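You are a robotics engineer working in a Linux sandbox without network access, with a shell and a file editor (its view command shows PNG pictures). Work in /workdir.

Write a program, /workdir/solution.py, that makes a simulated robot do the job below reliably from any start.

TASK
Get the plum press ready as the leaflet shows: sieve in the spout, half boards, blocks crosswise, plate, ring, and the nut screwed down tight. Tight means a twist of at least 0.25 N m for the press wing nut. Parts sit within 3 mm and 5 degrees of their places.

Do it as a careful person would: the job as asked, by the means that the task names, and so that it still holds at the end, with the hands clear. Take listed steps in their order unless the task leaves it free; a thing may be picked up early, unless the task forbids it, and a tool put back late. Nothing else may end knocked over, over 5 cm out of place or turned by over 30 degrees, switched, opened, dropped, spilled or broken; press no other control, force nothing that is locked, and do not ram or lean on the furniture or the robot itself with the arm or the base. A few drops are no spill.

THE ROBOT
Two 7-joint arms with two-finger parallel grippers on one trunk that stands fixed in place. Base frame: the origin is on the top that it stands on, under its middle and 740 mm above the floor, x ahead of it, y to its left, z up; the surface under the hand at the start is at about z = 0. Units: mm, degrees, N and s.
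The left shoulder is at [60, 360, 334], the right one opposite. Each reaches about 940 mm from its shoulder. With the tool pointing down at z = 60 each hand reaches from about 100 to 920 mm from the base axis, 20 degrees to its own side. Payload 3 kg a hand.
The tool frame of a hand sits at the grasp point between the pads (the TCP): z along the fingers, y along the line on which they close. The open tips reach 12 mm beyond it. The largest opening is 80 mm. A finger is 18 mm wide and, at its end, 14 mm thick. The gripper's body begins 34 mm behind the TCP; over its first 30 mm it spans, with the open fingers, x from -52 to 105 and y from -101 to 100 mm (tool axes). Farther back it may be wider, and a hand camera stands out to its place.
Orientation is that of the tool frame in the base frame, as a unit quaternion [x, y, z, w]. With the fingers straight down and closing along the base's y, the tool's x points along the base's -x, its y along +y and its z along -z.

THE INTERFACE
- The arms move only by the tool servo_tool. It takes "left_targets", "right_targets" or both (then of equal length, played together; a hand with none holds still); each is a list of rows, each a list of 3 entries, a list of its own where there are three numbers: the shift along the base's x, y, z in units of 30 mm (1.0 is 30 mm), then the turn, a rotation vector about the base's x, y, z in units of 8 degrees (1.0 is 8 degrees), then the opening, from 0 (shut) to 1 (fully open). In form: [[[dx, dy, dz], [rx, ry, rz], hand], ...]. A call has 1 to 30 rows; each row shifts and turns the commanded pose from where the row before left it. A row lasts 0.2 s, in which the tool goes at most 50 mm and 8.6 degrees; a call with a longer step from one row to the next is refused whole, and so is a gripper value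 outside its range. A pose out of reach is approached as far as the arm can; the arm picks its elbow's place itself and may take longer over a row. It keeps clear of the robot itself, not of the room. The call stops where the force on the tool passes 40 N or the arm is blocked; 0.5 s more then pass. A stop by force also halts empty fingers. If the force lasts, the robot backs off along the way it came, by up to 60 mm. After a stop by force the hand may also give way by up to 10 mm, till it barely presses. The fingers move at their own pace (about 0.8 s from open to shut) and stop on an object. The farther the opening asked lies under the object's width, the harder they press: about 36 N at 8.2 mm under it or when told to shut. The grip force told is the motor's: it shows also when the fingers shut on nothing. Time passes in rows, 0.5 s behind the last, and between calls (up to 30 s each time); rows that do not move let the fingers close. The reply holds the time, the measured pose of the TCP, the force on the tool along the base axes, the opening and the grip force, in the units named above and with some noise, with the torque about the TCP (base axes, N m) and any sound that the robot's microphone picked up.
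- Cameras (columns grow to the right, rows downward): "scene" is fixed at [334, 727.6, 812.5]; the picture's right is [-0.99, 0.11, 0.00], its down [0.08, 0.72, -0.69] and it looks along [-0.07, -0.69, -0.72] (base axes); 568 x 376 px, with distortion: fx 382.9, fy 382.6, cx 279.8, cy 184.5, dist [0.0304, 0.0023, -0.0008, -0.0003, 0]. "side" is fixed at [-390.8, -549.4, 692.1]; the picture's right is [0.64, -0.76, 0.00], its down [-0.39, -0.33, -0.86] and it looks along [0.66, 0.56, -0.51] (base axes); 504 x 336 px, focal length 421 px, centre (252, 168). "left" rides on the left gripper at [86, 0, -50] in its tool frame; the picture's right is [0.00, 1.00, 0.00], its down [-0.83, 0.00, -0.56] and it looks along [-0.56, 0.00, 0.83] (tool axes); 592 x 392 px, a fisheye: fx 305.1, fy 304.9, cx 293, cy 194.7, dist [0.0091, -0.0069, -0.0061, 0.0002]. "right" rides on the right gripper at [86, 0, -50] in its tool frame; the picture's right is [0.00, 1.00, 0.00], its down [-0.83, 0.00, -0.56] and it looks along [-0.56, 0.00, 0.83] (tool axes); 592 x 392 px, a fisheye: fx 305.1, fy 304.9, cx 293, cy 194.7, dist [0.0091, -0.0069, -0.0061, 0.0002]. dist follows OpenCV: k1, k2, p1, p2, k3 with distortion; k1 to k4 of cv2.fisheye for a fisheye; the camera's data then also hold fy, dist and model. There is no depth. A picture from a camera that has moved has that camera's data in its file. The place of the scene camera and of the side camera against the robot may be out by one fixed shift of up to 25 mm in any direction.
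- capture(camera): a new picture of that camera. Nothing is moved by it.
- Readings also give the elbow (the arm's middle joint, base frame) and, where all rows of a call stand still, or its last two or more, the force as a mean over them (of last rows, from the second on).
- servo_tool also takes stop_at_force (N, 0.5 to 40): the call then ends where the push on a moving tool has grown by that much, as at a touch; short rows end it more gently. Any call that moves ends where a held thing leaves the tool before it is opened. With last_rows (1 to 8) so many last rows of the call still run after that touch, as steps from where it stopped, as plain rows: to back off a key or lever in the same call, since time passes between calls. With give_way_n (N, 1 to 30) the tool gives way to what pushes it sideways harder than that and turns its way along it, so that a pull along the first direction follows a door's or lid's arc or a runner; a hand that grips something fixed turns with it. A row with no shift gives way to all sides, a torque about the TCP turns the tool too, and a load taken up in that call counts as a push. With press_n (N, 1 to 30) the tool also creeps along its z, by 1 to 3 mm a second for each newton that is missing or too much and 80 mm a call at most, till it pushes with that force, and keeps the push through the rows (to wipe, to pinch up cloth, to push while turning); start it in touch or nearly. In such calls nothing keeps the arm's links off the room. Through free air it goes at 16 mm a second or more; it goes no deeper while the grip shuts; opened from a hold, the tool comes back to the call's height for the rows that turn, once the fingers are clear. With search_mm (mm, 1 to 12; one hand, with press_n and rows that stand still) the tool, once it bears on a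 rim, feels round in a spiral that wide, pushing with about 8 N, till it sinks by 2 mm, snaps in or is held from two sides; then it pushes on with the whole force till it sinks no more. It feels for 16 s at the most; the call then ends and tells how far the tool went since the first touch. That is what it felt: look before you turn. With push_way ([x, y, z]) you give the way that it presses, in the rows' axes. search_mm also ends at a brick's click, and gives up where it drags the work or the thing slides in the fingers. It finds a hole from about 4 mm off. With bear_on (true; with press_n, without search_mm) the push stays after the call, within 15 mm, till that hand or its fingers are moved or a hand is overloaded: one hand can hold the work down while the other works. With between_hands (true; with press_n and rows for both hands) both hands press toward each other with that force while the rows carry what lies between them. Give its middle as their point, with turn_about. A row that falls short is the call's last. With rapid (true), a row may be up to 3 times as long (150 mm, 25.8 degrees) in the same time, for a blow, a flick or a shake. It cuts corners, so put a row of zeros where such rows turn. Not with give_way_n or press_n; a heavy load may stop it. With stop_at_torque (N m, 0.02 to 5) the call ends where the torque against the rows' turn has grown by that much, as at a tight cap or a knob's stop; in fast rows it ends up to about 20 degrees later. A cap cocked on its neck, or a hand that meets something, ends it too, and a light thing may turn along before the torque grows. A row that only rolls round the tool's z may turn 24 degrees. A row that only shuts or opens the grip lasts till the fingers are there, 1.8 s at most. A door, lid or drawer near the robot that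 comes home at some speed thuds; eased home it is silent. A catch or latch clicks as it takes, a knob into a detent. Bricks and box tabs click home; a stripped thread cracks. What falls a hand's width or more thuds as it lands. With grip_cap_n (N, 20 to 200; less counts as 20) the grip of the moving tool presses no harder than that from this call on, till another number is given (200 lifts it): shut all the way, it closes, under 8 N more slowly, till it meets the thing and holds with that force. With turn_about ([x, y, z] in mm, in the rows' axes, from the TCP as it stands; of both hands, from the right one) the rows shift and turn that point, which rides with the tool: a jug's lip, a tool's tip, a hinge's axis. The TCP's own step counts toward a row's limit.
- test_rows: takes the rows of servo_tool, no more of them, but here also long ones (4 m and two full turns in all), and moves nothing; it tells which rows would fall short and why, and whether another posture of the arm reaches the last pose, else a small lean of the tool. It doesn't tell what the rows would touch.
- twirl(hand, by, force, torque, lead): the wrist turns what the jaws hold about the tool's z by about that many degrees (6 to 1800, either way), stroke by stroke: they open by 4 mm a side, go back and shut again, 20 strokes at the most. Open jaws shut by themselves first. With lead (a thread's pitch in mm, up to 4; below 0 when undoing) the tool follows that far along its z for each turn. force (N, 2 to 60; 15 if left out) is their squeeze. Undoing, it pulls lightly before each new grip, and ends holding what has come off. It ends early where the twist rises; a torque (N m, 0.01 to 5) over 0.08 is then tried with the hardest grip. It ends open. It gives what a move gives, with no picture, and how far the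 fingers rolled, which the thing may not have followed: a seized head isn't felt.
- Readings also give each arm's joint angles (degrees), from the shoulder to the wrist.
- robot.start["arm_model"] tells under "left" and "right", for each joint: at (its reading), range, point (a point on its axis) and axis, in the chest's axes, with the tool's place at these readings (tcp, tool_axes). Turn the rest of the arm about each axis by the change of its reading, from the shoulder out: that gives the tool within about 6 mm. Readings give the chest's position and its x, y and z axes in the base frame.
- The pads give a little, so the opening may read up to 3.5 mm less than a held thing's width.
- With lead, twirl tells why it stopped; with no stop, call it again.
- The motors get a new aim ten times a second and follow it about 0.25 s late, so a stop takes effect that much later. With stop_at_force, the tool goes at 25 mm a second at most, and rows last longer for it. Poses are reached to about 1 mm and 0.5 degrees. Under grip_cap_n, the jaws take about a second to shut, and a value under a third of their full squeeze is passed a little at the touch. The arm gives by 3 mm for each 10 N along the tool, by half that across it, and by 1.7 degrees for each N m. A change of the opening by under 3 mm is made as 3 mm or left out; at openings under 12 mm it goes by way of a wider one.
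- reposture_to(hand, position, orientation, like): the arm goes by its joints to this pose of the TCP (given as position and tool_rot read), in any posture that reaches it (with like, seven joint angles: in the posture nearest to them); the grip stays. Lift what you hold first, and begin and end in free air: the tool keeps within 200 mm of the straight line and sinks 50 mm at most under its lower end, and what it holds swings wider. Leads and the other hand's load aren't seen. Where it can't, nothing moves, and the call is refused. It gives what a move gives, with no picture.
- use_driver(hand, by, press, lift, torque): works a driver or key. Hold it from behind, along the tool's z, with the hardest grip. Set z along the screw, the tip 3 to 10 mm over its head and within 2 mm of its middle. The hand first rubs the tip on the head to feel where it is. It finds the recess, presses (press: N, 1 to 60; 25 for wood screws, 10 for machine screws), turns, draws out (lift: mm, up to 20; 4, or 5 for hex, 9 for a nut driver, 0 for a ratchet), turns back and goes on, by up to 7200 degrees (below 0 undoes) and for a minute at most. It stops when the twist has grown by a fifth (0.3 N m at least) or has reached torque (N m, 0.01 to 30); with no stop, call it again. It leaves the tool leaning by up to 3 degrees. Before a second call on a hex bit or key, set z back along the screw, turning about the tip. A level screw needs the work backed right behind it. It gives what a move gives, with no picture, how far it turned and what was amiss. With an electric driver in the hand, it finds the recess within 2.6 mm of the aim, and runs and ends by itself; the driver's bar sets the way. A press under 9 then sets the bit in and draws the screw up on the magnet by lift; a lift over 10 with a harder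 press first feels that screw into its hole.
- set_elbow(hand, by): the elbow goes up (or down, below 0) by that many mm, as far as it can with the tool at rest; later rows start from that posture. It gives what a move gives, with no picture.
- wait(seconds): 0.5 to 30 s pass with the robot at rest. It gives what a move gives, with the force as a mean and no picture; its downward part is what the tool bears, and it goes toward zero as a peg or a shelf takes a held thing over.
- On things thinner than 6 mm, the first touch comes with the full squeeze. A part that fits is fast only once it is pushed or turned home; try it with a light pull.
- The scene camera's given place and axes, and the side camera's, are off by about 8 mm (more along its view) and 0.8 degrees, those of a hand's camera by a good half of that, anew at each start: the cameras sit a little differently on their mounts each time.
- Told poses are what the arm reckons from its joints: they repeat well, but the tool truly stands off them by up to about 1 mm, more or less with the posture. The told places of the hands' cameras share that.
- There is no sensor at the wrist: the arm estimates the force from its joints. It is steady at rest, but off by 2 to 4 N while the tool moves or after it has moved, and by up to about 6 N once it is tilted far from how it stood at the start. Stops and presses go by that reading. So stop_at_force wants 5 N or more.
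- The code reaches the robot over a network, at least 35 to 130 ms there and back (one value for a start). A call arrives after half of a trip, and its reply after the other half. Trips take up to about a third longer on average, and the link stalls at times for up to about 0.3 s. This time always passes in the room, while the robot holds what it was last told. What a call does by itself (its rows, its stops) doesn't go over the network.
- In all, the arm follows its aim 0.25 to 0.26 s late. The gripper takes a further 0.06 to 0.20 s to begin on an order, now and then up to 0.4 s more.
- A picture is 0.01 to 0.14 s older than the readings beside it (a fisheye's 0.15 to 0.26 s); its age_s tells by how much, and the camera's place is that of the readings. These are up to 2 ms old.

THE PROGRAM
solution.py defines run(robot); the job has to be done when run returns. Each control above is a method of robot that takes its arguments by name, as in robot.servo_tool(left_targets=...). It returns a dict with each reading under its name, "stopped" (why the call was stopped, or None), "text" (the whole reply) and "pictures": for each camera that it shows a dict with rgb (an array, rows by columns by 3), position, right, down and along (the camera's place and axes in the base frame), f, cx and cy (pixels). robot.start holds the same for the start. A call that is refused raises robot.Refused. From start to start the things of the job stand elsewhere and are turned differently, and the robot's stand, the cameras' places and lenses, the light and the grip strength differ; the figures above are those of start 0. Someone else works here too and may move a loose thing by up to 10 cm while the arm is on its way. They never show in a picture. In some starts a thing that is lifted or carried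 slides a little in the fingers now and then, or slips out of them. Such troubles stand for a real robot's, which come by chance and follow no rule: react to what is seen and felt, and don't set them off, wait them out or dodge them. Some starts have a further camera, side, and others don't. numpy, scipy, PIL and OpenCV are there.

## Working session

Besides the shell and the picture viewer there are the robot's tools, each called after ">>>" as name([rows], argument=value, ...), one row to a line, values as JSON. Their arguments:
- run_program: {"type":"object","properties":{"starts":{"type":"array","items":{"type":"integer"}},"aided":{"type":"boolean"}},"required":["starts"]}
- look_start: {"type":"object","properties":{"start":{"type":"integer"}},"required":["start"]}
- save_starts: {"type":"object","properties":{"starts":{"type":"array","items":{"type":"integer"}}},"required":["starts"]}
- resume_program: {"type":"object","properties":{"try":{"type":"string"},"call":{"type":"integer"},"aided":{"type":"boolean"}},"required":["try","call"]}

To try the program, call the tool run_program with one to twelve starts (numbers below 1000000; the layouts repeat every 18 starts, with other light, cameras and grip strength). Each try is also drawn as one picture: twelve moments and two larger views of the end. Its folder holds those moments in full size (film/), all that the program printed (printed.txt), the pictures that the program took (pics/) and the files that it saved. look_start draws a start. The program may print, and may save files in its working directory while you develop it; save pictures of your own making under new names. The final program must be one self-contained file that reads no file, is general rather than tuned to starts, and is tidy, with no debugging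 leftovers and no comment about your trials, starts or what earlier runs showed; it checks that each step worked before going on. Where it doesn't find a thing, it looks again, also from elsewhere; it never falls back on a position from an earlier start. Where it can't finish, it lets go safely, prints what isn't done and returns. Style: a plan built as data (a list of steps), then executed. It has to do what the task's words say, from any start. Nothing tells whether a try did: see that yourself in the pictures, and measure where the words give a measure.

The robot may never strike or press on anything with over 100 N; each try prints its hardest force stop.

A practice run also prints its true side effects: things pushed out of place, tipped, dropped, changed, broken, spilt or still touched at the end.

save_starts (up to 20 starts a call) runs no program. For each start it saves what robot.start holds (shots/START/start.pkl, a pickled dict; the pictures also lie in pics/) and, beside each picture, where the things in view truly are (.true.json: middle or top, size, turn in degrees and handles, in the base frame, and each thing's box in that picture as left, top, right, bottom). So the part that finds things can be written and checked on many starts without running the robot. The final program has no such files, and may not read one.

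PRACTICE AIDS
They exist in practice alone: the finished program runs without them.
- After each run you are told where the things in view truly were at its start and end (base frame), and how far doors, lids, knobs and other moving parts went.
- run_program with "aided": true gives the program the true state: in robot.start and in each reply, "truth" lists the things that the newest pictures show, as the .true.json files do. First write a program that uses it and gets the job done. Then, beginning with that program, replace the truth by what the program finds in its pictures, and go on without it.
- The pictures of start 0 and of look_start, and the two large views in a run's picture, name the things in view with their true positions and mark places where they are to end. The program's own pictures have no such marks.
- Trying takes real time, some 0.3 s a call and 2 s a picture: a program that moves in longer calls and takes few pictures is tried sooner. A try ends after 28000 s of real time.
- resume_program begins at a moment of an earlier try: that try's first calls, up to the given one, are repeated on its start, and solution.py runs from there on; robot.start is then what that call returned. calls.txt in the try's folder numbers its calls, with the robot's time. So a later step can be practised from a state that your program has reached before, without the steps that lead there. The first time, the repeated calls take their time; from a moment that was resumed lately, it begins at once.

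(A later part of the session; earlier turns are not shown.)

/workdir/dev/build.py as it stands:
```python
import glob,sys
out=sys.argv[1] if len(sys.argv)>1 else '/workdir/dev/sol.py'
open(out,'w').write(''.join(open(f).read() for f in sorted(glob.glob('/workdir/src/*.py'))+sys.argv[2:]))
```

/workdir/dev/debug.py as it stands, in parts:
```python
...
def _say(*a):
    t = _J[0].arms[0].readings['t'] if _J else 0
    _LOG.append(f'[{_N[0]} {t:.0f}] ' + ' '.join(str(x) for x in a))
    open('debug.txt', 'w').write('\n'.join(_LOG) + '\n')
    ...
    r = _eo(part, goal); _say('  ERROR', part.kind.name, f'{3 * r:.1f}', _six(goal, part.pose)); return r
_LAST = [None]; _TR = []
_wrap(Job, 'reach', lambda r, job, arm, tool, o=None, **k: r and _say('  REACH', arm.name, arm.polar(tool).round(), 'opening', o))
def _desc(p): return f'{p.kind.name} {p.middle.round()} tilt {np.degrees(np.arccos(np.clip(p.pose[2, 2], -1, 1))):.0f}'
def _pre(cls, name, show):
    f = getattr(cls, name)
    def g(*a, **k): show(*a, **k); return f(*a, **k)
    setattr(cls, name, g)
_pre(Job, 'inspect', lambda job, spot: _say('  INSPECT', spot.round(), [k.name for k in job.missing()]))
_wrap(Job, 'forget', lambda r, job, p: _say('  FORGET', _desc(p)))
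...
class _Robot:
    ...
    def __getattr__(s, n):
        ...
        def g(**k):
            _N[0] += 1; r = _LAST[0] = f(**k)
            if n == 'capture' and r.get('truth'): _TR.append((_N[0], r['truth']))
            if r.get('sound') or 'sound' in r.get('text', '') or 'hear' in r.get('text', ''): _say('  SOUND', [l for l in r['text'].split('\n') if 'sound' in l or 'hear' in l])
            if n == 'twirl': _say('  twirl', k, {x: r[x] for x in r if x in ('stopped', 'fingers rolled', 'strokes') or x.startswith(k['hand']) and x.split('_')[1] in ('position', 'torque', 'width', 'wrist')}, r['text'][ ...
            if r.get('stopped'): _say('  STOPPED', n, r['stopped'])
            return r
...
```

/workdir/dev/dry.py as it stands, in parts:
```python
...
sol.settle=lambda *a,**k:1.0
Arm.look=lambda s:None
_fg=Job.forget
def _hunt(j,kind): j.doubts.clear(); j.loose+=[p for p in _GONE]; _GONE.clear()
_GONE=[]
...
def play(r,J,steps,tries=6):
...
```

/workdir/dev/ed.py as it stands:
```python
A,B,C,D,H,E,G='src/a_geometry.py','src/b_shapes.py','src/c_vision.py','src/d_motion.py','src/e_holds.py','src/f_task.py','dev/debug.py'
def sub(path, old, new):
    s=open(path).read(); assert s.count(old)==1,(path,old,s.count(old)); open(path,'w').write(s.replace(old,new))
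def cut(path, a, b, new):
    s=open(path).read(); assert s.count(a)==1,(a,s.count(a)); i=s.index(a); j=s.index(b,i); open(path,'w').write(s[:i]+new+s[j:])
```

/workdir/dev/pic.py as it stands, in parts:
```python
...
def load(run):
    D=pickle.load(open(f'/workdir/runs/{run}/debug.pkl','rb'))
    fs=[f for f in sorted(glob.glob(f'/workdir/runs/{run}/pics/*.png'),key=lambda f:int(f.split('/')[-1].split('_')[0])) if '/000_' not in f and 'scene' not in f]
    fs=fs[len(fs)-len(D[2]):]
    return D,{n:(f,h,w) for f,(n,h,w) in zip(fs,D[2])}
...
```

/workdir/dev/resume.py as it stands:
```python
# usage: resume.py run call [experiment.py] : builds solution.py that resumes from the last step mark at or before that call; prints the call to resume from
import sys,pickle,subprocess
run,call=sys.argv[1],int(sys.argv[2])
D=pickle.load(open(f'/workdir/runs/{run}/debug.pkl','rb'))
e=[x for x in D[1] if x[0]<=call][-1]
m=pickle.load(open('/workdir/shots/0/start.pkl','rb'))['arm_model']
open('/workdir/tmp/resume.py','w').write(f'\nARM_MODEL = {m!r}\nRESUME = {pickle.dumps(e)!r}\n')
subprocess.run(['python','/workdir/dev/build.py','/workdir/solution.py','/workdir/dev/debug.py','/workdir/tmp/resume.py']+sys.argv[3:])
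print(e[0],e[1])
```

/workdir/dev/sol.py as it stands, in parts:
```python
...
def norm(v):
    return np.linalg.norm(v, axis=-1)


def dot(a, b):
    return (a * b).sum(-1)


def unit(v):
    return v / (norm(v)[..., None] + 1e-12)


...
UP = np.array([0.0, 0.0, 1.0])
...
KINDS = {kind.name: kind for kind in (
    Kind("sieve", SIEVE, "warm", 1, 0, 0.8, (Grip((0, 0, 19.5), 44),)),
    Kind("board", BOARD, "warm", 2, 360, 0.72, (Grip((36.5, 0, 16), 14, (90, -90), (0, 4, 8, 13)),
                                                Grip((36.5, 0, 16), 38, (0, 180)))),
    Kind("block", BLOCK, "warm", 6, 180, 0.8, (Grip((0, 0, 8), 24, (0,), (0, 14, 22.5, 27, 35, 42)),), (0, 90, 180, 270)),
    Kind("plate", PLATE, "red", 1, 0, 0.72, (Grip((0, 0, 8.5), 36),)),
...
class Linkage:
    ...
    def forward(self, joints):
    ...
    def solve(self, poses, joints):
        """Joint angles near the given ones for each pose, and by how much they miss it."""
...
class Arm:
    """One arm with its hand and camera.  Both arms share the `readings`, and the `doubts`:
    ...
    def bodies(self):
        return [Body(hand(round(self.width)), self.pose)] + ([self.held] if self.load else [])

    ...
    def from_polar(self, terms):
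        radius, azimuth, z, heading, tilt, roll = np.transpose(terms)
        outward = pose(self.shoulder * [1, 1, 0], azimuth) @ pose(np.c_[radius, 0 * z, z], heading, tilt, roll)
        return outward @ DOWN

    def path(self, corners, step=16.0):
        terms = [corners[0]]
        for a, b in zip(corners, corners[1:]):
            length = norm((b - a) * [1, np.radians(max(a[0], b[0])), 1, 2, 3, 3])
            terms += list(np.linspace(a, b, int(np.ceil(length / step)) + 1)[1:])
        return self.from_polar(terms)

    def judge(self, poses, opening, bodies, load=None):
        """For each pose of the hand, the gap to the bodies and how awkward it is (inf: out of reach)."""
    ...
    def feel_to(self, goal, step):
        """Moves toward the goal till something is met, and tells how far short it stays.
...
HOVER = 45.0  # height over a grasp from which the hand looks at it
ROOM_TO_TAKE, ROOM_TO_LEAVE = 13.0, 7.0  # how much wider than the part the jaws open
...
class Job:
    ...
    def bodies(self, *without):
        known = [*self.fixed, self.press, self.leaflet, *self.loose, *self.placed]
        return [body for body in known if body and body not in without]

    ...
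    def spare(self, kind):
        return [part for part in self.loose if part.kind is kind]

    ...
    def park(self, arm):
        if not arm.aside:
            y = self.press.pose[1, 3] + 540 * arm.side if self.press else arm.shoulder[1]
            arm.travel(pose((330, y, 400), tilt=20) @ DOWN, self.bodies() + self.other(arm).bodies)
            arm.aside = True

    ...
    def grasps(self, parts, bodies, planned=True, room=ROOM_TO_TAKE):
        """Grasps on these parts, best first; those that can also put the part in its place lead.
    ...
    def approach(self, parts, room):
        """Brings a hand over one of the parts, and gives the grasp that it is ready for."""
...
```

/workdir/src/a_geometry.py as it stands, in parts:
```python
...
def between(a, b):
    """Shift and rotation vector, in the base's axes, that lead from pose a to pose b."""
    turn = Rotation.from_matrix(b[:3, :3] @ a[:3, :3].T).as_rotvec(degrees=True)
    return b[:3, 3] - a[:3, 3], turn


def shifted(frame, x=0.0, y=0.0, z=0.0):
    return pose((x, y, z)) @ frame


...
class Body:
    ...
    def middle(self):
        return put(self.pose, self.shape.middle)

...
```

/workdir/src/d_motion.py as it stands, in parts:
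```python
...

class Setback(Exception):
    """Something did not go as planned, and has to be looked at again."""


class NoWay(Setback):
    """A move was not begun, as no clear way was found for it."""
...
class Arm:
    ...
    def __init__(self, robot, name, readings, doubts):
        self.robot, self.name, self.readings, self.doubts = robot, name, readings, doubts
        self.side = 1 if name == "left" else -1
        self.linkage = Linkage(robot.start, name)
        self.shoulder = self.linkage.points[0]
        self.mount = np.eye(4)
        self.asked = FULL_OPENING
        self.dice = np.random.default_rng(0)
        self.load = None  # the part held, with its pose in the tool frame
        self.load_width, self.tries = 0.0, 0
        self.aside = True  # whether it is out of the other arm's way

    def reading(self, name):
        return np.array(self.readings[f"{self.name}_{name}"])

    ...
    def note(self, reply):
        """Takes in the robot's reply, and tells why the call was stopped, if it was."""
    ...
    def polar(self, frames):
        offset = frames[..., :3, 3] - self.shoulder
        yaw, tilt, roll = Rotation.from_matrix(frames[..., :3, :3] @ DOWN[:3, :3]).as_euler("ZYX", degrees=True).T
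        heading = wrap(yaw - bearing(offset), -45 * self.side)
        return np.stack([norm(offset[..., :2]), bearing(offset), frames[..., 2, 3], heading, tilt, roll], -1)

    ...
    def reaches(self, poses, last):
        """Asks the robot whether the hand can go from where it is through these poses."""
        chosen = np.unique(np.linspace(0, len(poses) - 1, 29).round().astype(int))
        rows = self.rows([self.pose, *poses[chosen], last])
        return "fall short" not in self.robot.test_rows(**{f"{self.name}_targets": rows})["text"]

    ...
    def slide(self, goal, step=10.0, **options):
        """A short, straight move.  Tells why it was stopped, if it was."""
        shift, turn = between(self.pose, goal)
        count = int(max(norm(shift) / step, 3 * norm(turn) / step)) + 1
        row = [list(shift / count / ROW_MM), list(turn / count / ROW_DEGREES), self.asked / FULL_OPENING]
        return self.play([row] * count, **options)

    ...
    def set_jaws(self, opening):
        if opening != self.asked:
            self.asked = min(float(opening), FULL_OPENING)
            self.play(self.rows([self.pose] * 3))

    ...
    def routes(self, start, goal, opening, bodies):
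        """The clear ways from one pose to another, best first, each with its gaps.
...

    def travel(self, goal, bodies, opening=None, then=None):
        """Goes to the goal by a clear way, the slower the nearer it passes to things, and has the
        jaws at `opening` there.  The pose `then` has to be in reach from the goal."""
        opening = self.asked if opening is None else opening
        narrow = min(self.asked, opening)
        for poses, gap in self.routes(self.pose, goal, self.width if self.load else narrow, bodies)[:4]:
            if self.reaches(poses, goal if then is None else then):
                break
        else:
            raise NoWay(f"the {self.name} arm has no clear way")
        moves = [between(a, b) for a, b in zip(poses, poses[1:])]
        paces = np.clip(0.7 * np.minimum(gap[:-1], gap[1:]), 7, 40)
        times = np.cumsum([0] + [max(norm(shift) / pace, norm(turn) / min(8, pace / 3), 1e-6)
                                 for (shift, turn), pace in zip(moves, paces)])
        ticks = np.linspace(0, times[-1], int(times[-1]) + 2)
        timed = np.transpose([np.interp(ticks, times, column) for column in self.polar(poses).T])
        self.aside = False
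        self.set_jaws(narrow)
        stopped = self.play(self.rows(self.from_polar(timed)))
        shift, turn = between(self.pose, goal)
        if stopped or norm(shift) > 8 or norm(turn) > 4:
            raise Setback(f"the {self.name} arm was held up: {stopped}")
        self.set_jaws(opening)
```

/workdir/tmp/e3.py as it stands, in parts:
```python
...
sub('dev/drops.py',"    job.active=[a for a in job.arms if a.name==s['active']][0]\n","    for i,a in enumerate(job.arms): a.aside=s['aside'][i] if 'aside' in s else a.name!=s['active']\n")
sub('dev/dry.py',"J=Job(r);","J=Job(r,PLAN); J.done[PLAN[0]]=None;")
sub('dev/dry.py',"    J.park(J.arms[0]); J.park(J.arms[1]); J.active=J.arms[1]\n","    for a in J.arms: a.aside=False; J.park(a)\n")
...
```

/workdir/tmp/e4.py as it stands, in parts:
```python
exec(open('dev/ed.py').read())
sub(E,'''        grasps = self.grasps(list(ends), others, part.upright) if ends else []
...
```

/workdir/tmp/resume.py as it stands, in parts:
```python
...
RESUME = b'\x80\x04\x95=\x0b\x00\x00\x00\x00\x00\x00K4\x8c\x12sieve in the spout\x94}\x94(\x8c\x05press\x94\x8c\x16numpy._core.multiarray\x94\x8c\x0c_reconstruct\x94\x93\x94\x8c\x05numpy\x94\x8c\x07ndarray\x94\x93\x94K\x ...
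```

View /workdir/tmp/v.png

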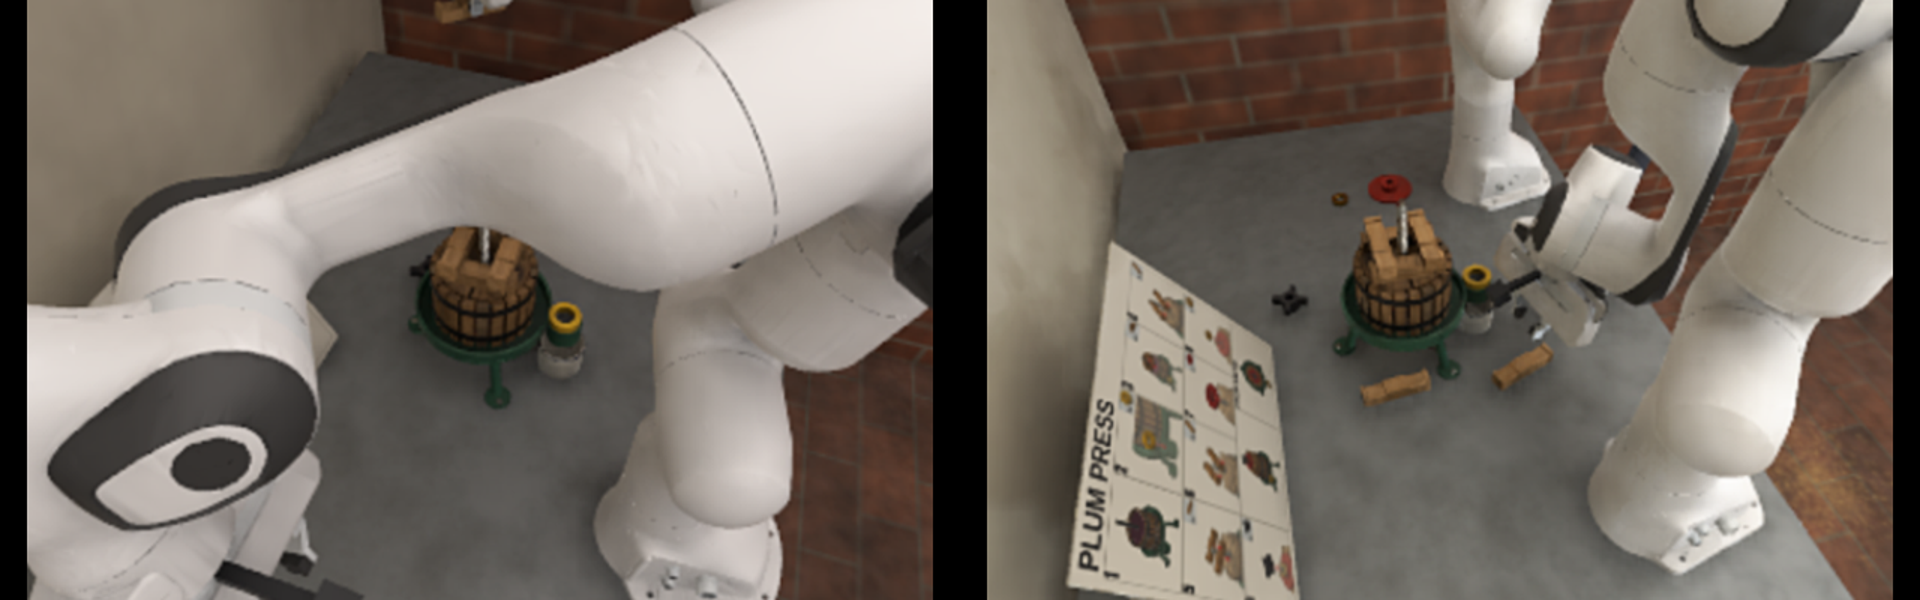

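```bash
cd /workdir && cat > tmp/elb.py <<'E'
import sys,glob,re,pickle; sys.path.insert(0,'/workdir/dev')
from sol import *
np.set_printoptions(suppress=True,linewidth=200,precision=0)
st=pickle.load(open('/workdir/shots/0/start.pkl','rb'))
class R: start=st
arms={n:Arm(R,n,dict(st),[]) for n in ('left','right')}
rows=[]
for f in sorted(glob.glob('/workdir/runs/02[145]*/debug.txt')):
    py=None
    for l in open(f):
        if 'fit press' in l: py=float(re.findall(r' at \[([^\]]*)\]',l)[0].split()[1])
        if ' travel ' in l and py is not None:
            g=re.findall(r'\[([^\]]*)\]',l); n='left' if 'left' in l else 'right'
            rows.append((f.split('/')[-2],g[0],n,py,np.array(g[1].split(),float),np.array(g[3].split(),float)))
out=[]
for n,a in arms.items():
    rs=[r for r in rows if r[2]==n]; q=np.array([r[5] for r in rs]); T=np.array([r[4] for r in rs])
    _,_,pts,ax=a.linkage.forward(q)
    poses=a.from_polar(T)
    seeds=np.tile([0.0,15,0,125,0,50,0],(len(poses),1)); seeds[:,[0,2,6]]=a.side*T[:,[1,1,3]]*[-0.5,-0.45,0.9]
    j,miss=a.linkage.solve(poses,seeds); _,_,p2,_=a.linkage.forward(j)
    def swivel(p):
        u=unit(p[:,4]-p[:,0]); e=p[:,3]-p[:,0]; e=e-dot(e,u)[:,None]*u; s=unit(np.cross(UP,u)); up=np.cross(u,s)
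        return np.degrees(np.arctan2(dot(e,s),dot(e,up)))
    sw,sw2=swivel(pts),swivel(p2); d=norm(pts[:,3]-p2[:,3])
    print(n,len(rs),'swivel',np.quantile(sw,[0,.01,.1,.5,.9,.99,1]),'model',np.quantile(sw2,[0,.01,.1,.5,.9,.99,1]),'elbow diff',np.quantile(d,[.5,.9,.99,1]))
    if n=='right':
        gap=pts[:,3,1]-(np.array([r[3] for r in rs])-790)
        for i in np.argsort(gap)[:10]: print(rs[i][:2],T[i],q[i],pts[i,3],round(gap[i]),round(sw[i]),round(sw2[i]))
    for i in np.argsort(-d)[:6]: print('  ',rs[i][:2],T[i],q[i],j[i],round(sw[i]),round(sw2[i]))
E
python tmp/elb.py
```

```text
left 1152 swivel [-72. -55. -19.   0.  13.  28. 100.] model [-20. -15.  -8.   2.  10.  18.  20.] elbow diff [  9. 102. 276. 371.]
   ('024_start109', '382 584') [427.  51. 400. -51.  20.   0.] [-116.   83.  125.  115.  -64.  137.    9.] [-18. -16. -24. 123. -19.  88. -37.] 100 8
   ('024_start109', '541 829') [427.  51. 400. -51.  20.   0.] [-121.   75.  121.  115.  -60.  130.    5.] [-18. -16. -24. 123. -19.  88. -37.] 89 8
   ('025_start114', '1569 1886') [275.  27.  68. -60.  38.  -0.] [-102.   56.   79.  154.  -75.   92.   11.] [ -0.   7. -14. 159. -35.  47. -15.] 55 -2
   ('021_start30', '710 1048') [358. -56. 350.  56.  34.  -0.] [-46. -66.  63. 129.  53. 128.  -3.] [ 17. -21.  24. 135.  28.  93.  31.] -72 -10
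   ('025_start114', '790 898') [380. -89.  73.  62.  53.  -7.] [-48. -44. 120. 134.  69.  94.  -2.] [ 29.  29.  41. 139.  27.  56.  26.] -38 19
   ('021_start30', '803 1158') [358. -56. 350.  56.  34.  -0.] [-46. -65.  63. 129.  52. 128.  -2.] [ 17. -21.  24. 135.  28.  93.  31.] -71 -10
right 815 swivel [-83. -69. -18.  -2.   4.  35. 145.] model [-27. -18. -10.  -2.   4.  16.  29.] elbow diff [ 10.  69. 337. 381.]
('021_start22', '154 237') [300. -26. 400.  26.  20.   0.] [-119.   72.  130.  134.  -39.  121.   30.] [ -23. -640.  482.] 101 -79 -8
('025_start113', '758 1136') [167.  -5.  68. -10.  52.  -0.] [-105.   67.   70.  156.  -53.   91.   52.] [  56. -672.  432.] 118 -66 1
('025_start113', '793 1171') [224.  -2.  68.   0.  38.   0.] [-99.  69.  77. 155. -62.  89.  49.] [  92. -671.  430.] 119 -68 0
('025_start113', '691 1054') [431.  -8.  64.   8.   0.   0.] [-94.  66.  75. 142. -85.  62.  45.] [ 118. -663.  443.] 128 -63 1
('025_start113', '727 1104') [166.  -5.  67.   5.  52.   0.] [-96.  63.  71. 156. -54.  92.  45.] [ 107. -661.  454.] 129 -62 0
('021_start19', '524 954') [272.  -6. 400.   6.  20.   0.] [ 38. -48. -32. 141. -17. 101.  19.] [ -62. -511.  597.] 130 -36 -2
('021_start19', '421 733') [272.  -6. 400.   6.  20.   0.] [ 38. -48. -32. 141. -17. 101.  18.] [ -62. -511.  597.] 131 -36 -2
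('021_start19', '315 580') [272.  -6. 400.   6.  20.   0.] [ 37. -47. -32. 141. -16. 101.  18.] [ -60. -506.  601.] 135 -35 -2
('025_start113', '772 1153') [292.  -9. 230. -21.  34.   0.] [-115.   68.  103.  146.  -37.   95.   60.] [  12. -654.  470.] 137 -69 -1
('025_start113', '780 1158') [313.  -1. 230. -29.  34.   0.] [-106.   66.  102.  144.  -35.   91.   65.] [  60. -653.  478.] 137 -67 0
   ('025_start113', '793 1171') [224.  -2.  68.   0.  38.   0.] [-99.  69.  77. 155. -62.  89.  49.] [ -1.   6.  -1. 161.   0.  51.  -0.] -68 0
   ('025_start113', '758 1136') [167.  -5.  68. -10.  52.  -0.] [-105.   67.   70.  156.  -53.   91.   52.] [ -6.  10.  -3. 162.   6.  61.   0.] -66 1
   ('025_start113', '727 1104') [166.  -5.  67.   5.  52.   0.] [-96.  63.  71. 156. -54.  92.  45.] [ -1.  10.  -2. 161.  -2.  61.  -1.] -62 0
   ('025_start113', '691 1054') [431.  -8.  64.   8.   0.   0.] [-94.  66.  75. 142. -85.  62.  45.] [ -5.  15.  -3. 150.   2.  16. -10.] -63 1
   ('025_start113', '784 1160') [246.  -5. 230. -25.  34.   0.] [-121.   70.  107.  155.  -36.   94.   63.] [ -9. -24.  -4. 158.   9.  79.  14.] -69 -2
   ('025_start113', '788 1162') [279. -19. 230. -11.  34.   0.] [-123.   70.  104.  147.  -39.  100.   55.] [-12. -17. -10. 151.   2.  79.   8.] -71 -3
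```

```bash
cd /workdir && python - <<'E'
exec(open('dev/ed.py').read())
cut(D,'    def travel(self, goal','        moves = [between(a, b)','''    def raise_elbow(self):
        """Brings back an elbow that has strayed aside: the ways are planned with it raised."""
        shoulder, *_, elbow, wrist = self.linkage.forward(self.reading("joint angles")[None])[2][0, :5]
        if abs(dot(elbow - shoulder, unit(np.cross(UP, wrist - shoulder)))) > ELBOW_ASIDE:
            self.note(self.robot.set_elbow(hand=self.name, by=300))

    def follow(self, poses):
        """Goes through the poses, one to a row.  Where it is held up, it backs off along them."""
        rows = self.rows(poses)
        for first in range(0, len(rows), 14):
            stopped = self.play(rows[first:first + 14])
            if stopped or apart(self.pose, poses[:first + 15][-1]) > 10:
                self.held_up.append(poses[-1])
                reached = np.argmin([apart(self.pose, tool) for tool in poses])
                for tool in poses[:reached][::-1][1:6:2]:
                    self.slide(tool)
                self.raise_elbow()
                raise Setback(f"the {self.name} arm was held up: {stopped}")
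            self.raise_elbow()

    def travel(self, goal, bodies, opening=None, then=None):
        """Goes to the goal by a clear way, the slower the nearer it passes to things, and has the
        jaws at `opening` there.  The pose `then` has to be in reach from the goal."""
        opening = self.asked if opening is None else opening
        narrow = min(self.asked, opening)
        failures = sum(apart(goal, earlier) < 50 for earlier in self.held_up)
        ways = self.routes(self.pose, goal, self.width if self.load else narrow, bodies) if failures < 2 else []
        for poses, gap in ways[:4]:
            if self.reaches(poses, goal if then is None else then):
                break
        else:
            raise NoWay(f"the {self.name} arm has no clear way")
''')
cut(D,'        stopped = self.play(self.rows(self.from_polar(timed)))','        self.set_jaws(opening)\n','        self.follow(self.from_polar(timed))\n')
sub(D,"        self.aside = True  # whether it is out of the other arm's way\n","        self.aside = True  # whether it is out of the other arm's way\n        self.held_up = []  # the goals on the way to which it was held up\n")
sub(D,"\n\nclass Setback(Exception):","ELBOW_ASIDE = 120.0  # how far an elbow may stand beside its arm's upright plane\n\n\nclass Setback(Exception):")
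sub(A,"def shifted(frame,",'''def apart(a, b):
    """How far two poses are from each other, with a degree counted as 2 mm."""
    shift, turn = between(a, b)
    return max(norm(shift), 2 * norm(turn))


def shifted(frame,''')
sub(G,"            if r.get('stopped'): _say('  STOPPED', n, r['stopped'])","""            if n == 'set_elbow': _say('  ELBOW', k['hand'], np.round(_J[0].arms[k['hand'] == 'right'].reading('joint angles')), '->', np.round(r[k['hand'] + '_joint angles']), np.array(r[k['hand'] + '_position']) - _J[0].arms[k['hand'] == 'right'].reading('position'), r['text'].split('\\n')[0][:100])
            if r.get('stopped'): _say('  STOPPED', n, r['stopped'], [(h, np.round(r[h + '_position']), np.round(r[h + '_joint angles'])) for h in ('left', 'right') if h + '_targets' in k])""")
sub(G,"_LAST = [None]; _TR = []\n","_LAST = [None]; _TR = []\n")
open(G,'a').write('')
sub(G,"_pre(Job, 'inspect'","_pre(Arm, 'follow', lambda arm, poses: _say('  follow', arm.name, len(poses), arm.polar(poses[-1]).round()) if RESUME else 0)\n_pre(Job, 'inspect'")
s=open('dev/dry.py').read()
s=s.replace("Arm.look=lambda s:None\n","Arm.look=lambda s:None\nArm.raise_elbow=lambda s:None\n"); open('dev/dry.py','w').write(s)
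E
sed -n 1,12p src/d_motion.py; python dev/resume.py 025_start110 344
```

```text
# ---------------------------------------------------------------- the arms

ROW_MM, ROW_DEGREES, FULL_OPENING = 30.0, 8.0, 80.0
BASE_SPACE, SHOULDER_SPACE = 103.0, 145.0  # how near a hand may come to an arm's upright axis and to its shoulder
ELBOW_ASIDE = 120.0  # how far an elbow may stand beside its arm's upright plane


class Setback(Exception):
    """Something did not go as planned, and has to be looked at again."""


class NoWay(Setback):
344 layer 3, block 1
```

>>> resume_program(try="025_start110", call=344, aided=true)

```text
start 110: the program ran to its end; ended at 965 s after 230 calls; force stops 0; side effects: none; picture: runs/026_start110/film.png
truly, at the start (base frame, mm): half board middle [216.0, -247.0, 14.0], turned -80.0 degrees; half board middle [347.0, -150.0, 14.0], turned -103.0 degrees; notched block middle [138.0, 115.0, 11.0], turned 19.0 degrees; notched block middle [162.0, 200.0, 11.0], turned 7.0 degrees; notched block middle [192.0, 292.0, 11.0], turned 41.0 degrees; notched block middle [339.0, 105.0, 11.0], turned 4.0 degrees; notched block middle [332.0, 220.0, 11.0], turned -13.0 degrees; notched block middle [423.0, 291.0, 11.0], turned 4.0 degrees; pressure plate middle [241.0, -381.0, 11.0], turned -84.0 degrees; thrust ring middle [346.0, -370.0, 5.0], turned -110.0 degrees; juice sieve middle [513.0, -247.0, 15.0], turned -117.0 degrees; press wing nut middle [473.0, -110.0, 12.0], turned -107.0 degrees; press leaflet middle [611.0, 182.0, 133.0], turned -90.0 degrees
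truly, at the end (base frame, mm): half board middle [331.0, 1.0, 178.0], turned -90.0 degrees; half board middle [270.0, 1.0, 178.0], turned 90.0 degrees; notched block middle [300.0, -32.0, 223.0], turned 180.0 degrees; notched block middle [268.0, 0.0, 206.0], turned -90.0 degrees; notched block middle [332.0, 0.0, 206.0], turned -90.0 degrees; notched block middle [300.0, 31.0, 223.0], turned -1.0 degrees; notched block middle [300.0, -32.0, 189.0], turned 180.0 degrees; notched block middle [301.0, 33.0, 189.0], turned 0.0 degrees; pressure plate middle [300.0, 1.0, 244.0], turned 6.0 degrees; thrust ring middle [300.0, 1.0, 259.0], turned -51.0 degrees; juice sieve middle [183.0, 0.0, 99.0], turned 33.0 degrees; press wing nut middle [300.0, 0.0, 275.0], turned -48.0 degrees
layer 3, block 2: the block had to be drawn into the open
The press is ready.
```

```bash
cd /workdir && head -30 runs/026_start110/debug.txt | cut -c1-250; grep -h "ELBOW\|STOPPED" runs/026_start110/debug.txt | cut -c1-260
```

```text
[344 520] STEP layer 3, block 1
[345 520]   follow left 27 [325.  34. 400. -34.  20.   0.]
[347 532]   travel left [325.  34. 400. -34.  20.   0.] err [0.1 0.6 0.4 0.1 0.1 0.3] q [ -0. -33. -22. 136. -18.  95. -15.]
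[348 532]   follow right 50 [470.  83.  67. 116.  20.   0.]
[353 548]   jaws 37.0 -> 37.2 F [-0.1 -0.6 -0.9]
[353 548]   travel right [470.  83.  67. 116.  20.   0.] err [-1.4 -0.6  1.8 -0.3 -0.3 -0.1] q [ 74.  18.   8. 141. -62.  24. -59.]
[353 548]   REACH right [470.  83.  22. 116.  20.   0.] opening 37.0
[353 548]   GRASP 13.0 ('block [137. 114.  11.] tilt 0', np.int64(24), np.float64(22.1))
[355 550]    fit block  0.95 moved [ 0.3  0.2 -0.3  0.   0.   0. ] at [137.3 114.6  -0.4] pic 355 
[357 552]   slide right err [ 0.1 -0.1  0.8  0.4 -0.  -0.2] F [-0.6 -0.9  0.2] w 37.2 None
[358 554]   jaws 0 -> 23.5 F [ 0.6 -1.   0.6]
[361 556]    fit block in hand 1.00 moved [ 0.2  0.   0.3 -0.4  0.3  0.2] at [137.5 114.3  45.3] pic 361 
[362 556]   follow right 55 [420.  51. 317. -52.  20.  -0.]
[366 571]   travel right [420.  51. 317. -52.  20.  -0.] err [ 0.4  0.4  0.2  0.  -0.3  0. ] q [ 47. -12.  -2. 133.  14.  74.  40.]
[368 572]    fit block in hand 0.93 moved [-1.6 -0.  -0.1 -0.   0.2  0. ] at [298.5 -31.7 294.4] pic 368 
[368 572]    fit press  0.88 moved [-0.7 -0.8 -0.5  0.   0.   0.1] at [299.   -0.7  -0.5] pic 368 
[369 573]   slide right err [-0.3  0.1  0.4  0.  -0.1  0.1] F [-1.5  3.1 -0.3] w 23.5 None
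[371 574]    fit block in hand 0.92 moved [ 0.2 -0.4 -0.2 -0.1  0.1  0. ] at [299.  -33.1 294.1] pic 371 
[371 574]    fit press  0.89 moved [-0.7 -1.  -0.5  0.   0.   0. ] at [299.   -0.9  -0.5] pic 371 
[372 578]   slide right err [ 0.3 -0.2 -0.6 -0.2  0.  -0.4] F [-1.5  1.4  1. ] w 23.5 None
[374 579]    fit block in hand 0.98 moved [ 0.   0.6  0.1  0.1  0.1 -0.1] at [299.3 -32.4 233.2] pic 374 
[374 579]    fit press  0.86 moved [-0.3 -0.6 -0.3  0.   0.   0. ] at [299.4  -0.5  -0.3] pic 374 
[376 582]   slide right err [-0.4  0.6  0.4 -0.   0.1  0.1] F [-2.2  2.2  3.3] w 23.5 None
[377 584]   jaws 31.5 -> 31.4 F [-1.4  2.4  1.7]
[380 586]    fit block  0.98 moved [-0.1 -0.5  0.2 -0.2  0.1  0.1] at [298.9 -32.4 211.4]  pic 380
[380 586]    fit press  0.89 moved [-0.7 -0.7 -0.3  0.   0.   0. ] at [299.   -0.6  -0.3] pic 380 
[380 586]   ERROR block 0.4 [  -0.1    0.2   -0.3   -0.2   -0.3 -179.8]
[380 586] STEP layer 3, block 2
[380 586]   GRASP 13.0 None
[381 586]   follow right 19 [324. -34. 400.  34.  20.   0.]
[384 622]   ELBOW right [ 15. -38. -34. 136. -23.  98.  -8.] -> [ -2. -33. -21. 136. -17.  95. -16.] [0.3 0.2 0. ] t: 623.5
[392 633]   STOPPED servo_tool stopped in row 7 (left hand): the force on the tool changed by as much as was asked; the commanded pose now lies on the row's line, as far along as the tool got [('left', array([332., 153.,  38.]), array([ 19.,  26.,   1., 141., 
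[492 776]   STOPPED servo_tool stopped in row 8 (right hand): the force on the tool changed by as much as was asked; the commanded pose now lies on the row's line, as far along as the tool got [('right', array([300.,  -5., 293.]), array([ 40.,  -8.,  19., 131.
[565 938]   STOPPED servo_tool stopped in row 7 (right hand): the torque grew by the amount asked; the commanded pose is now the measured one [('right', array([300.,   0., 281.]), array([ 43., -16.,  13., 144.,   4.,  52., -84.]))]
[567 943]   STOPPED twirl the twist at the wrist rose to the torque asked for []
```

```bash
cd /workdir && cat > tmp/exp_left.py <<'E'

def EXPERIMENT(job, step):
    og = Job.grasps
    Job.grasps = lambda j, *a, **k: [g for g in og(j, *a, **k) if g.arm.name == 'left']
    part = min(job.spare(KINDS['block']), key=lambda p: p.middle[0])
    for planned in (True, False):
        _say('OPTIONS', [(g.arm.polar(g.tool()).round(), round(g.cost, 1)) for g in job.grasps([part], job.bodies(), planned)[:6]])
    for _ in range(6):
        try:
            g = job.approach([part], ROOM_TO_TAKE)
            if g: g.arm.slide(g.tool(30)); _say('DOWN', g.arm.feel_to(g.tool(), 5), g.arm.reading('joint angles')); g.arm.slide(g.tool(HOVER))
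            break
        except Setback as e: _say('SETBACK', e)
E
python dev/resume.py 025_start110 344 tmp/exp_left.py
```

```text
344 layer 3, block 1
```

>>> resume_program(try="025_start110", call=344)

```text
start 110: the program crashed; ended at 520 s after 0 calls; force stops 0; side effects: none; picture: runs/027_start110/film.png
truly, at the start (base frame, mm): half board middle [216.0, -247.0, 14.0], turned -80.0 degrees; half board middle [347.0, -150.0, 14.0], turned -103.0 degrees; notched block middle [138.0, 115.0, 11.0], turned 19.0 degrees; notched block middle [162.0, 200.0, 11.0], turned 7.0 degrees; notched block middle [192.0, 292.0, 11.0], turned 41.0 degrees; notched block middle [339.0, 105.0, 11.0], turned 4.0 degrees; notched block middle [332.0, 220.0, 11.0], turned -13.0 degrees; notched block middle [423.0, 291.0, 11.0], turned 4.0 degrees; pressure plate middle [241.0, -381.0, 11.0], turned -84.0 degrees; thrust ring middle [346.0, -370.0, 5.0], turned -110.0 degrees; juice sieve middle [513.0, -247.0, 15.0], turned -117.0 degrees; press wing nut middle [473.0, -110.0, 12.0], turned -107.0 degrees; press leaflet middle [611.0, 182.0, 133.0], turned -90.0 degrees
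truly, at the end (base frame, mm): half board middle [331.0, 1.0, 178.0], turned -90.0 degrees; half board middle [269.0, 0.0, 178.0], turned 90.0 degrees; notched block middle [138.0, 115.0, 11.0], turned 19.0 degrees; notched block middle [268.0, 0.0, 206.0], turned -89.0 degrees; notched block middle [332.0, 0.0, 206.0], turned -90.0 degrees; notched block middle [339.0, 105.0, 11.0], turned 4.0 degrees; notched block middle [300.0, -32.0, 189.0], turned -180.0 degrees; notched block middle [300.0, 32.0, 189.0], turned 0.0 degrees; pressure plate middle [241.0, -381.0, 11.0], turned -84.0 degrees; thrust ring middle [346.0, -370.0, 5.0], turned -110.0 degrees; juice sieve middle [183.0, 0.0, 99.0], turned 33.0 degrees; press wing nut middle [473.0, -110.0, 12.0], turned -107.0 degrees; enamel beaker middle [183.0, 0.0, 26.0], turned -90.0 degrees; press leaflet middle [611.0, 182.0, 133.0], turned -90.0 degrees
Traceback (most recent call last):
  File "solution.py", line 1952, in run
    try: _run(_Robot(robot))
         ~~~~^^^^^^^^^^^^^^^
  File "solution.py", line 1818, in run
    job.done[step] = getattr(job, step.action)(step)
                     ~~~~~~~~~~~~~~~~~~~~~~~~~^^^^^^
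  File "solution.py", line 1928, in g
    try: return f(job, step)
                ~^^^^^^^^^^^
  File "solution.py", line 1964, in EXPERIMENT
    _say('OPTIONS', [(g.arm.polar(g.tool()).round(), round(g.cost, 1)) for g in job.grasps([part], job.bodies(), planned)[:6]])
                                                                                ~~~~~~~~~~^^^^^^^^^^^^^^^^^^^^^^^^^^^^^^^
  File "solution.py", line 1961, in <lambda>
    Job.grasps = lambda j, *a, **k: [g for g in og(j, *a, **k) if g.arm.name == 'left']
                                                ~~^^^^^^^^^^^^
  File "solution.py", line 1487, in grasps
    goal, spins = self.goal_of(kind), len(turns(kind))
                  ~~~~~~~~~~~~^^^^^^
  File "solution.py", line 1297, in goal_of
    return self.press.pose @ next(step.place for step in self.todo if step.kind == kind.name)
                             ~~~~^^^^^^^^^^^^^^^^^^^^^^^^^^^^^^^^^^^^^^^^^^^^^^^^^^^^^^^^^^^^
StopIteration
```

```bash
cd /workdir && cat runs/027_start110/debug.txt | cut -c1-420
```

```text
[344 520] STEP experiment
[344 520] SETBACK StopIteration()
[344 520] END cpu 0
```

```bash
cd /workdir && cat >> tmp/exp_left.py <<'E'
    raise _Quit
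EXPERIMENT.then = 99
E
python dev/resume.py 025_start110 344 tmp/exp_left.py
```

```text
344 layer 3, block 1
```

>>> resume_program(try="025_start110", call=344)

```text
start 110: the program ran to its end; ended at 520 s after 0 calls; force stops 0; side effects: none; picture: runs/028_start110/film.png
truly, at the start (base frame, mm): half board middle [216.0, -247.0, 14.0], turned -80.0 degrees; half board middle [347.0, -150.0, 14.0], turned -103.0 degrees; notched block middle [138.0, 115.0, 11.0], turned 19.0 degrees; notched block middle [162.0, 200.0, 11.0], turned 7.0 degrees; notched block middle [192.0, 292.0, 11.0], turned 41.0 degrees; notched block middle [339.0, 105.0, 11.0], turned 4.0 degrees; notched block middle [332.0, 220.0, 11.0], turned -13.0 degrees; notched block middle [423.0, 291.0, 11.0], turned 4.0 degrees; pressure plate middle [241.0, -381.0, 11.0], turned -84.0 degrees; thrust ring middle [346.0, -370.0, 5.0], turned -110.0 degrees; juice sieve middle [513.0, -247.0, 15.0], turned -117.0 degrees; press wing nut middle [473.0, -110.0, 12.0], turned -107.0 degrees; press leaflet middle [611.0, 182.0, 133.0], turned -90.0 degrees
truly, at the end (base frame, mm): half board middle [331.0, 1.0, 178.0], turned -90.0 degrees; half board middle [269.0, 0.0, 178.0], turned 90.0 degrees; notched block middle [138.0, 115.0, 11.0], turned 19.0 degrees; notched block middle [268.0, 0.0, 206.0], turned -89.0 degrees; notched block middle [332.0, 0.0, 206.0], turned -90.0 degrees; notched block middle [339.0, 105.0, 11.0], turned 4.0 degrees; notched block middle [300.0, -32.0, 189.0], turned -180.0 degrees; notched block middle [300.0, 32.0, 189.0], turned 0.0 degrees; pressure plate middle [241.0, -381.0, 11.0], turned -84.0 degrees; thrust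 ring middle [346.0, -370.0, 5.0], turned -110.0 degrees; juice sieve middle [183.0, 0.0, 99.0], turned 33.0 degrees; press wing nut middle [473.0, -110.0, 12.0], turned -107.0 degrees; enamel beaker middle [183.0, 0.0, 26.0], turned -90.0 degrees; press leaflet middle [611.0, 182.0, 133.0], turned -90.0 degrees
quit
```

```bash
cd /workdir && cat runs/028_start110/debug.txt | cut -c1-420
```

```text
[344 520] STEP experiment
[344 520] OPTIONS [(array([259., -78.,  22., -83.,  20.,   0.]), np.float64(17.7)), (array([258., -77.,  22., -84.,  20.,   0.]), np.float64(28.1))]
[344 520] OPTIONS [(array([264., -84.,  21., -77.,   6.,   0.]), np.float64(30.9))]
[344 520]   GRASP 13.0 None
[344 520] SETBACK _Quit()
[344 520] END cpu 11
```

```bash
cd /workdir && cat > tmp/exp_left.py <<'E'

def EXPERIMENT(job, step):
    arm = job.arms[0]
    job.park(arm)
    for goal in ([259, -20, 80, -83, 20, 0], [215, -10, 80, -83, 10, 0], [200, 0, 90, 0, -25, 0], [330, 0, 90, -150, 45, 0]):
        goal = np.array(goal, float); a = arm.polar(arm.pose)
        poses = arm.path([a, np.r_[goal[:2], 300, goal[3:]] + [60, 0, 0, 0, 0, 0], goal], 20)
        _say('JUDGE', [x[-12::2] for x in arm.judge(poses, 40, job.bodies())], arm.reaches(poses, poses[-1]))
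        try: arm.follow(poses); _say('ARRIVED', arm.reading('joint angles'))
        except Setback as e: _say('SETBACK', e, arm.polar(arm.pose), arm.reading('joint angles'))
        arm.aside = False
        try: job.park(arm)
        except Setback as e: _say('SETBACK', e); arm.follow(poses[::-1])
    raise _Quit
EXPERIMENT.then = 99
E
python dev/resume.py 025_start110 344 tmp/exp_left.py
```

```text
344 layer 3, block 1
```

>>> resume_program(try="025_start110", call=344)

```text
start 110: the program ran to its end; ended at 583 s after 34 calls; force stops 0; side effects: none; picture: runs/029_start110/film.png
truly, at the start (base frame, mm): half board middle [216.0, -247.0, 14.0], turned -80.0 degrees; half board middle [347.0, -150.0, 14.0], turned -103.0 degrees; notched block middle [138.0, 115.0, 11.0], turned 19.0 degrees; notched block middle [162.0, 200.0, 11.0], turned 7.0 degrees; notched block middle [192.0, 292.0, 11.0], turned 41.0 degrees; notched block middle [339.0, 105.0, 11.0], turned 4.0 degrees; notched block middle [332.0, 220.0, 11.0], turned -13.0 degrees; notched block middle [423.0, 291.0, 11.0], turned 4.0 degrees; pressure plate middle [241.0, -381.0, 11.0], turned -84.0 degrees; thrust ring middle [346.0, -370.0, 5.0], turned -110.0 degrees; juice sieve middle [513.0, -247.0, 15.0], turned -117.0 degrees; press wing nut middle [473.0, -110.0, 12.0], turned -107.0 degrees; press leaflet middle [611.0, 182.0, 133.0], turned -90.0 degrees
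truly, at the end (base frame, mm): half board middle [331.0, 1.0, 178.0], turned -90.0 degrees; half board middle [269.0, 0.0, 178.0], turned 90.0 degrees; notched block middle [138.0, 115.0, 11.0], turned 19.0 degrees; notched block middle [268.0, 0.0, 206.0], turned -89.0 degrees; notched block middle [332.0, 0.0, 206.0], turned -90.0 degrees; notched block middle [339.0, 105.0, 11.0], turned 4.0 degrees; notched block middle [300.0, -32.0, 189.0], turned -180.0 degrees; notched block middle [300.0, 32.0, 189.0], turned 0.0 degrees; pressure plate middle [241.0, -381.0, 11.0], turned -84.0 degrees; thrust ring middle [346.0, -370.0, 5.0], turned -110.0 degrees; juice sieve middle [183.0, 0.0, 99.0], turned 33.0 degrees; press wing nut middle [473.0, -110.0, 12.0], turned -107.0 degrees
quit
```

```bash
cd /workdir && cat runs/029_start110/debug.txt | cut -c1-330
```

```text
[344 520] STEP experiment
[345 520]   follow left 27 [325.  34. 400. -34.  20.   0.]
[347 527]   travel left [325.  34. 400. -34.  20.   0.] err [-0.2  0.4  0.1  0.2  0.   0.4] q [ -1. -33. -22. 136. -18.  95. -15.]
[348 527] JUDGE [array([55. , 30.6, 25.9, 10.8,  3. ,  6.2]), array([1. , 1.6, 2.1, 2.5, inf, inf])] True
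[348 527]   follow left 30 [259. -20.  80. -83.  20.   0.]
[351 535] ARRIVED [ 29.1  -6.1  -8.  173.  -53.8  25.7 -30.6]
[352 535]   follow left 29 [325.  34. 400. -34.  20.   0.]
[354 543]   travel left [325.  34. 400. -34.  20.   0.] err [-0.1  0.8  0.2 -0.3  0.   0.4] q [  3. -34. -25. 136. -19.  96. -14.]
[355 543]   NOT REACHED row 22: the arm would meet the robot's body; short by 11.0 mm and 0.0 degrees; a
[355 543] JUDGE [array([31.4,  5.8,  3.2,  3.7, 10.5,  9.7]), array([1.9, inf, inf, inf, inf, inf])] False
[355 543]   follow left 28 [215. -10.  80. -83.  10.   0.]
[361 553]   ELBOW left [ 69. -70. -46. 159. -48.  94. -33.] -> [ 22. -49.  -8. 163. -17.  70. -64.] [-0.4  0.  -0.4] t: 554.9
[361 555] SETBACK the left arm was held up: None [279.1  -7.  307.  -80.1  10.6   0. ] [ 22.1 -48.8  -8.4 163.4 -17.3  69.7 -63.6]
[362 555]   follow left 12 [325.  34. 400. -34.  20.   0.]
[363 558]   travel left [325.  34. 400. -34.  20.   0.] err [-0.3  0.1  0.6  0.3  0.   0.3] q [-10. -32. -15. 136. -15.  94. -19.]
[364 558]   NOT REACHED 1 is at the shoulder); short by 7.0 mm and 2.0 degrees; no clear posture reaches
[364 558] JUDGE [array([-18.9, -21.5, -11.1,  10.1,  -0.8, -11.7]), array([inf, inf, inf, inf, inf, inf])] False
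[364 558]   follow left 26 [200.   0.  90.   0. -25.   0.]
[369 565]   ELBOW left [ 47. -79. -46. 155. -46.  94.  29.] -> [-11. -51.  -6. 160.  -4.  69. -13.] [ 0.2 -0.3 -0.2] t: 567.4
[369 567] SETBACK the left arm was held up: None [292.1  16.8 350.  -16.8  -2.4   0.1] [-10.8 -51.4  -5.5 159.6  -4.1  69.4 -13.1]
[370 567]   follow left 4 [325.  34. 400. -34.  20.   0.]
[371 569]   travel left [325.  34. 400. -34.  20.   0.] err [ 0.4  0.1  0.5 -0.2 -0.4  0. ] q [-15. -31. -10. 136. -13.  93. -22.]
[372 569] JUDGE [array([28.2, 23.8, 27.5, 28.2, 29.4, 35.7]), array([7.8, 8.4, 8.1, 7.3, 6.6, 6.1])] True
[372 569]   follow left 30 [ 330.    0.   90. -150.   45.   -0.]
[375 576] ARRIVED [  12.1   -0.9   -6.1  167.8 -134.5   35.6  -12.4]
[376 576]   follow left 25 [325.  34. 400. -34.  20.   0.]
[378 583]   travel left [325.  34. 400. -34.  20.   0.] err [-0.3 -0.6  0.6 -0.5 -0.3 -0.3] q [ -8. -32. -16. 136. -15.  94. -19.]
[378 583] SETBACK _Quit()
[378 583] END cpu 2
```

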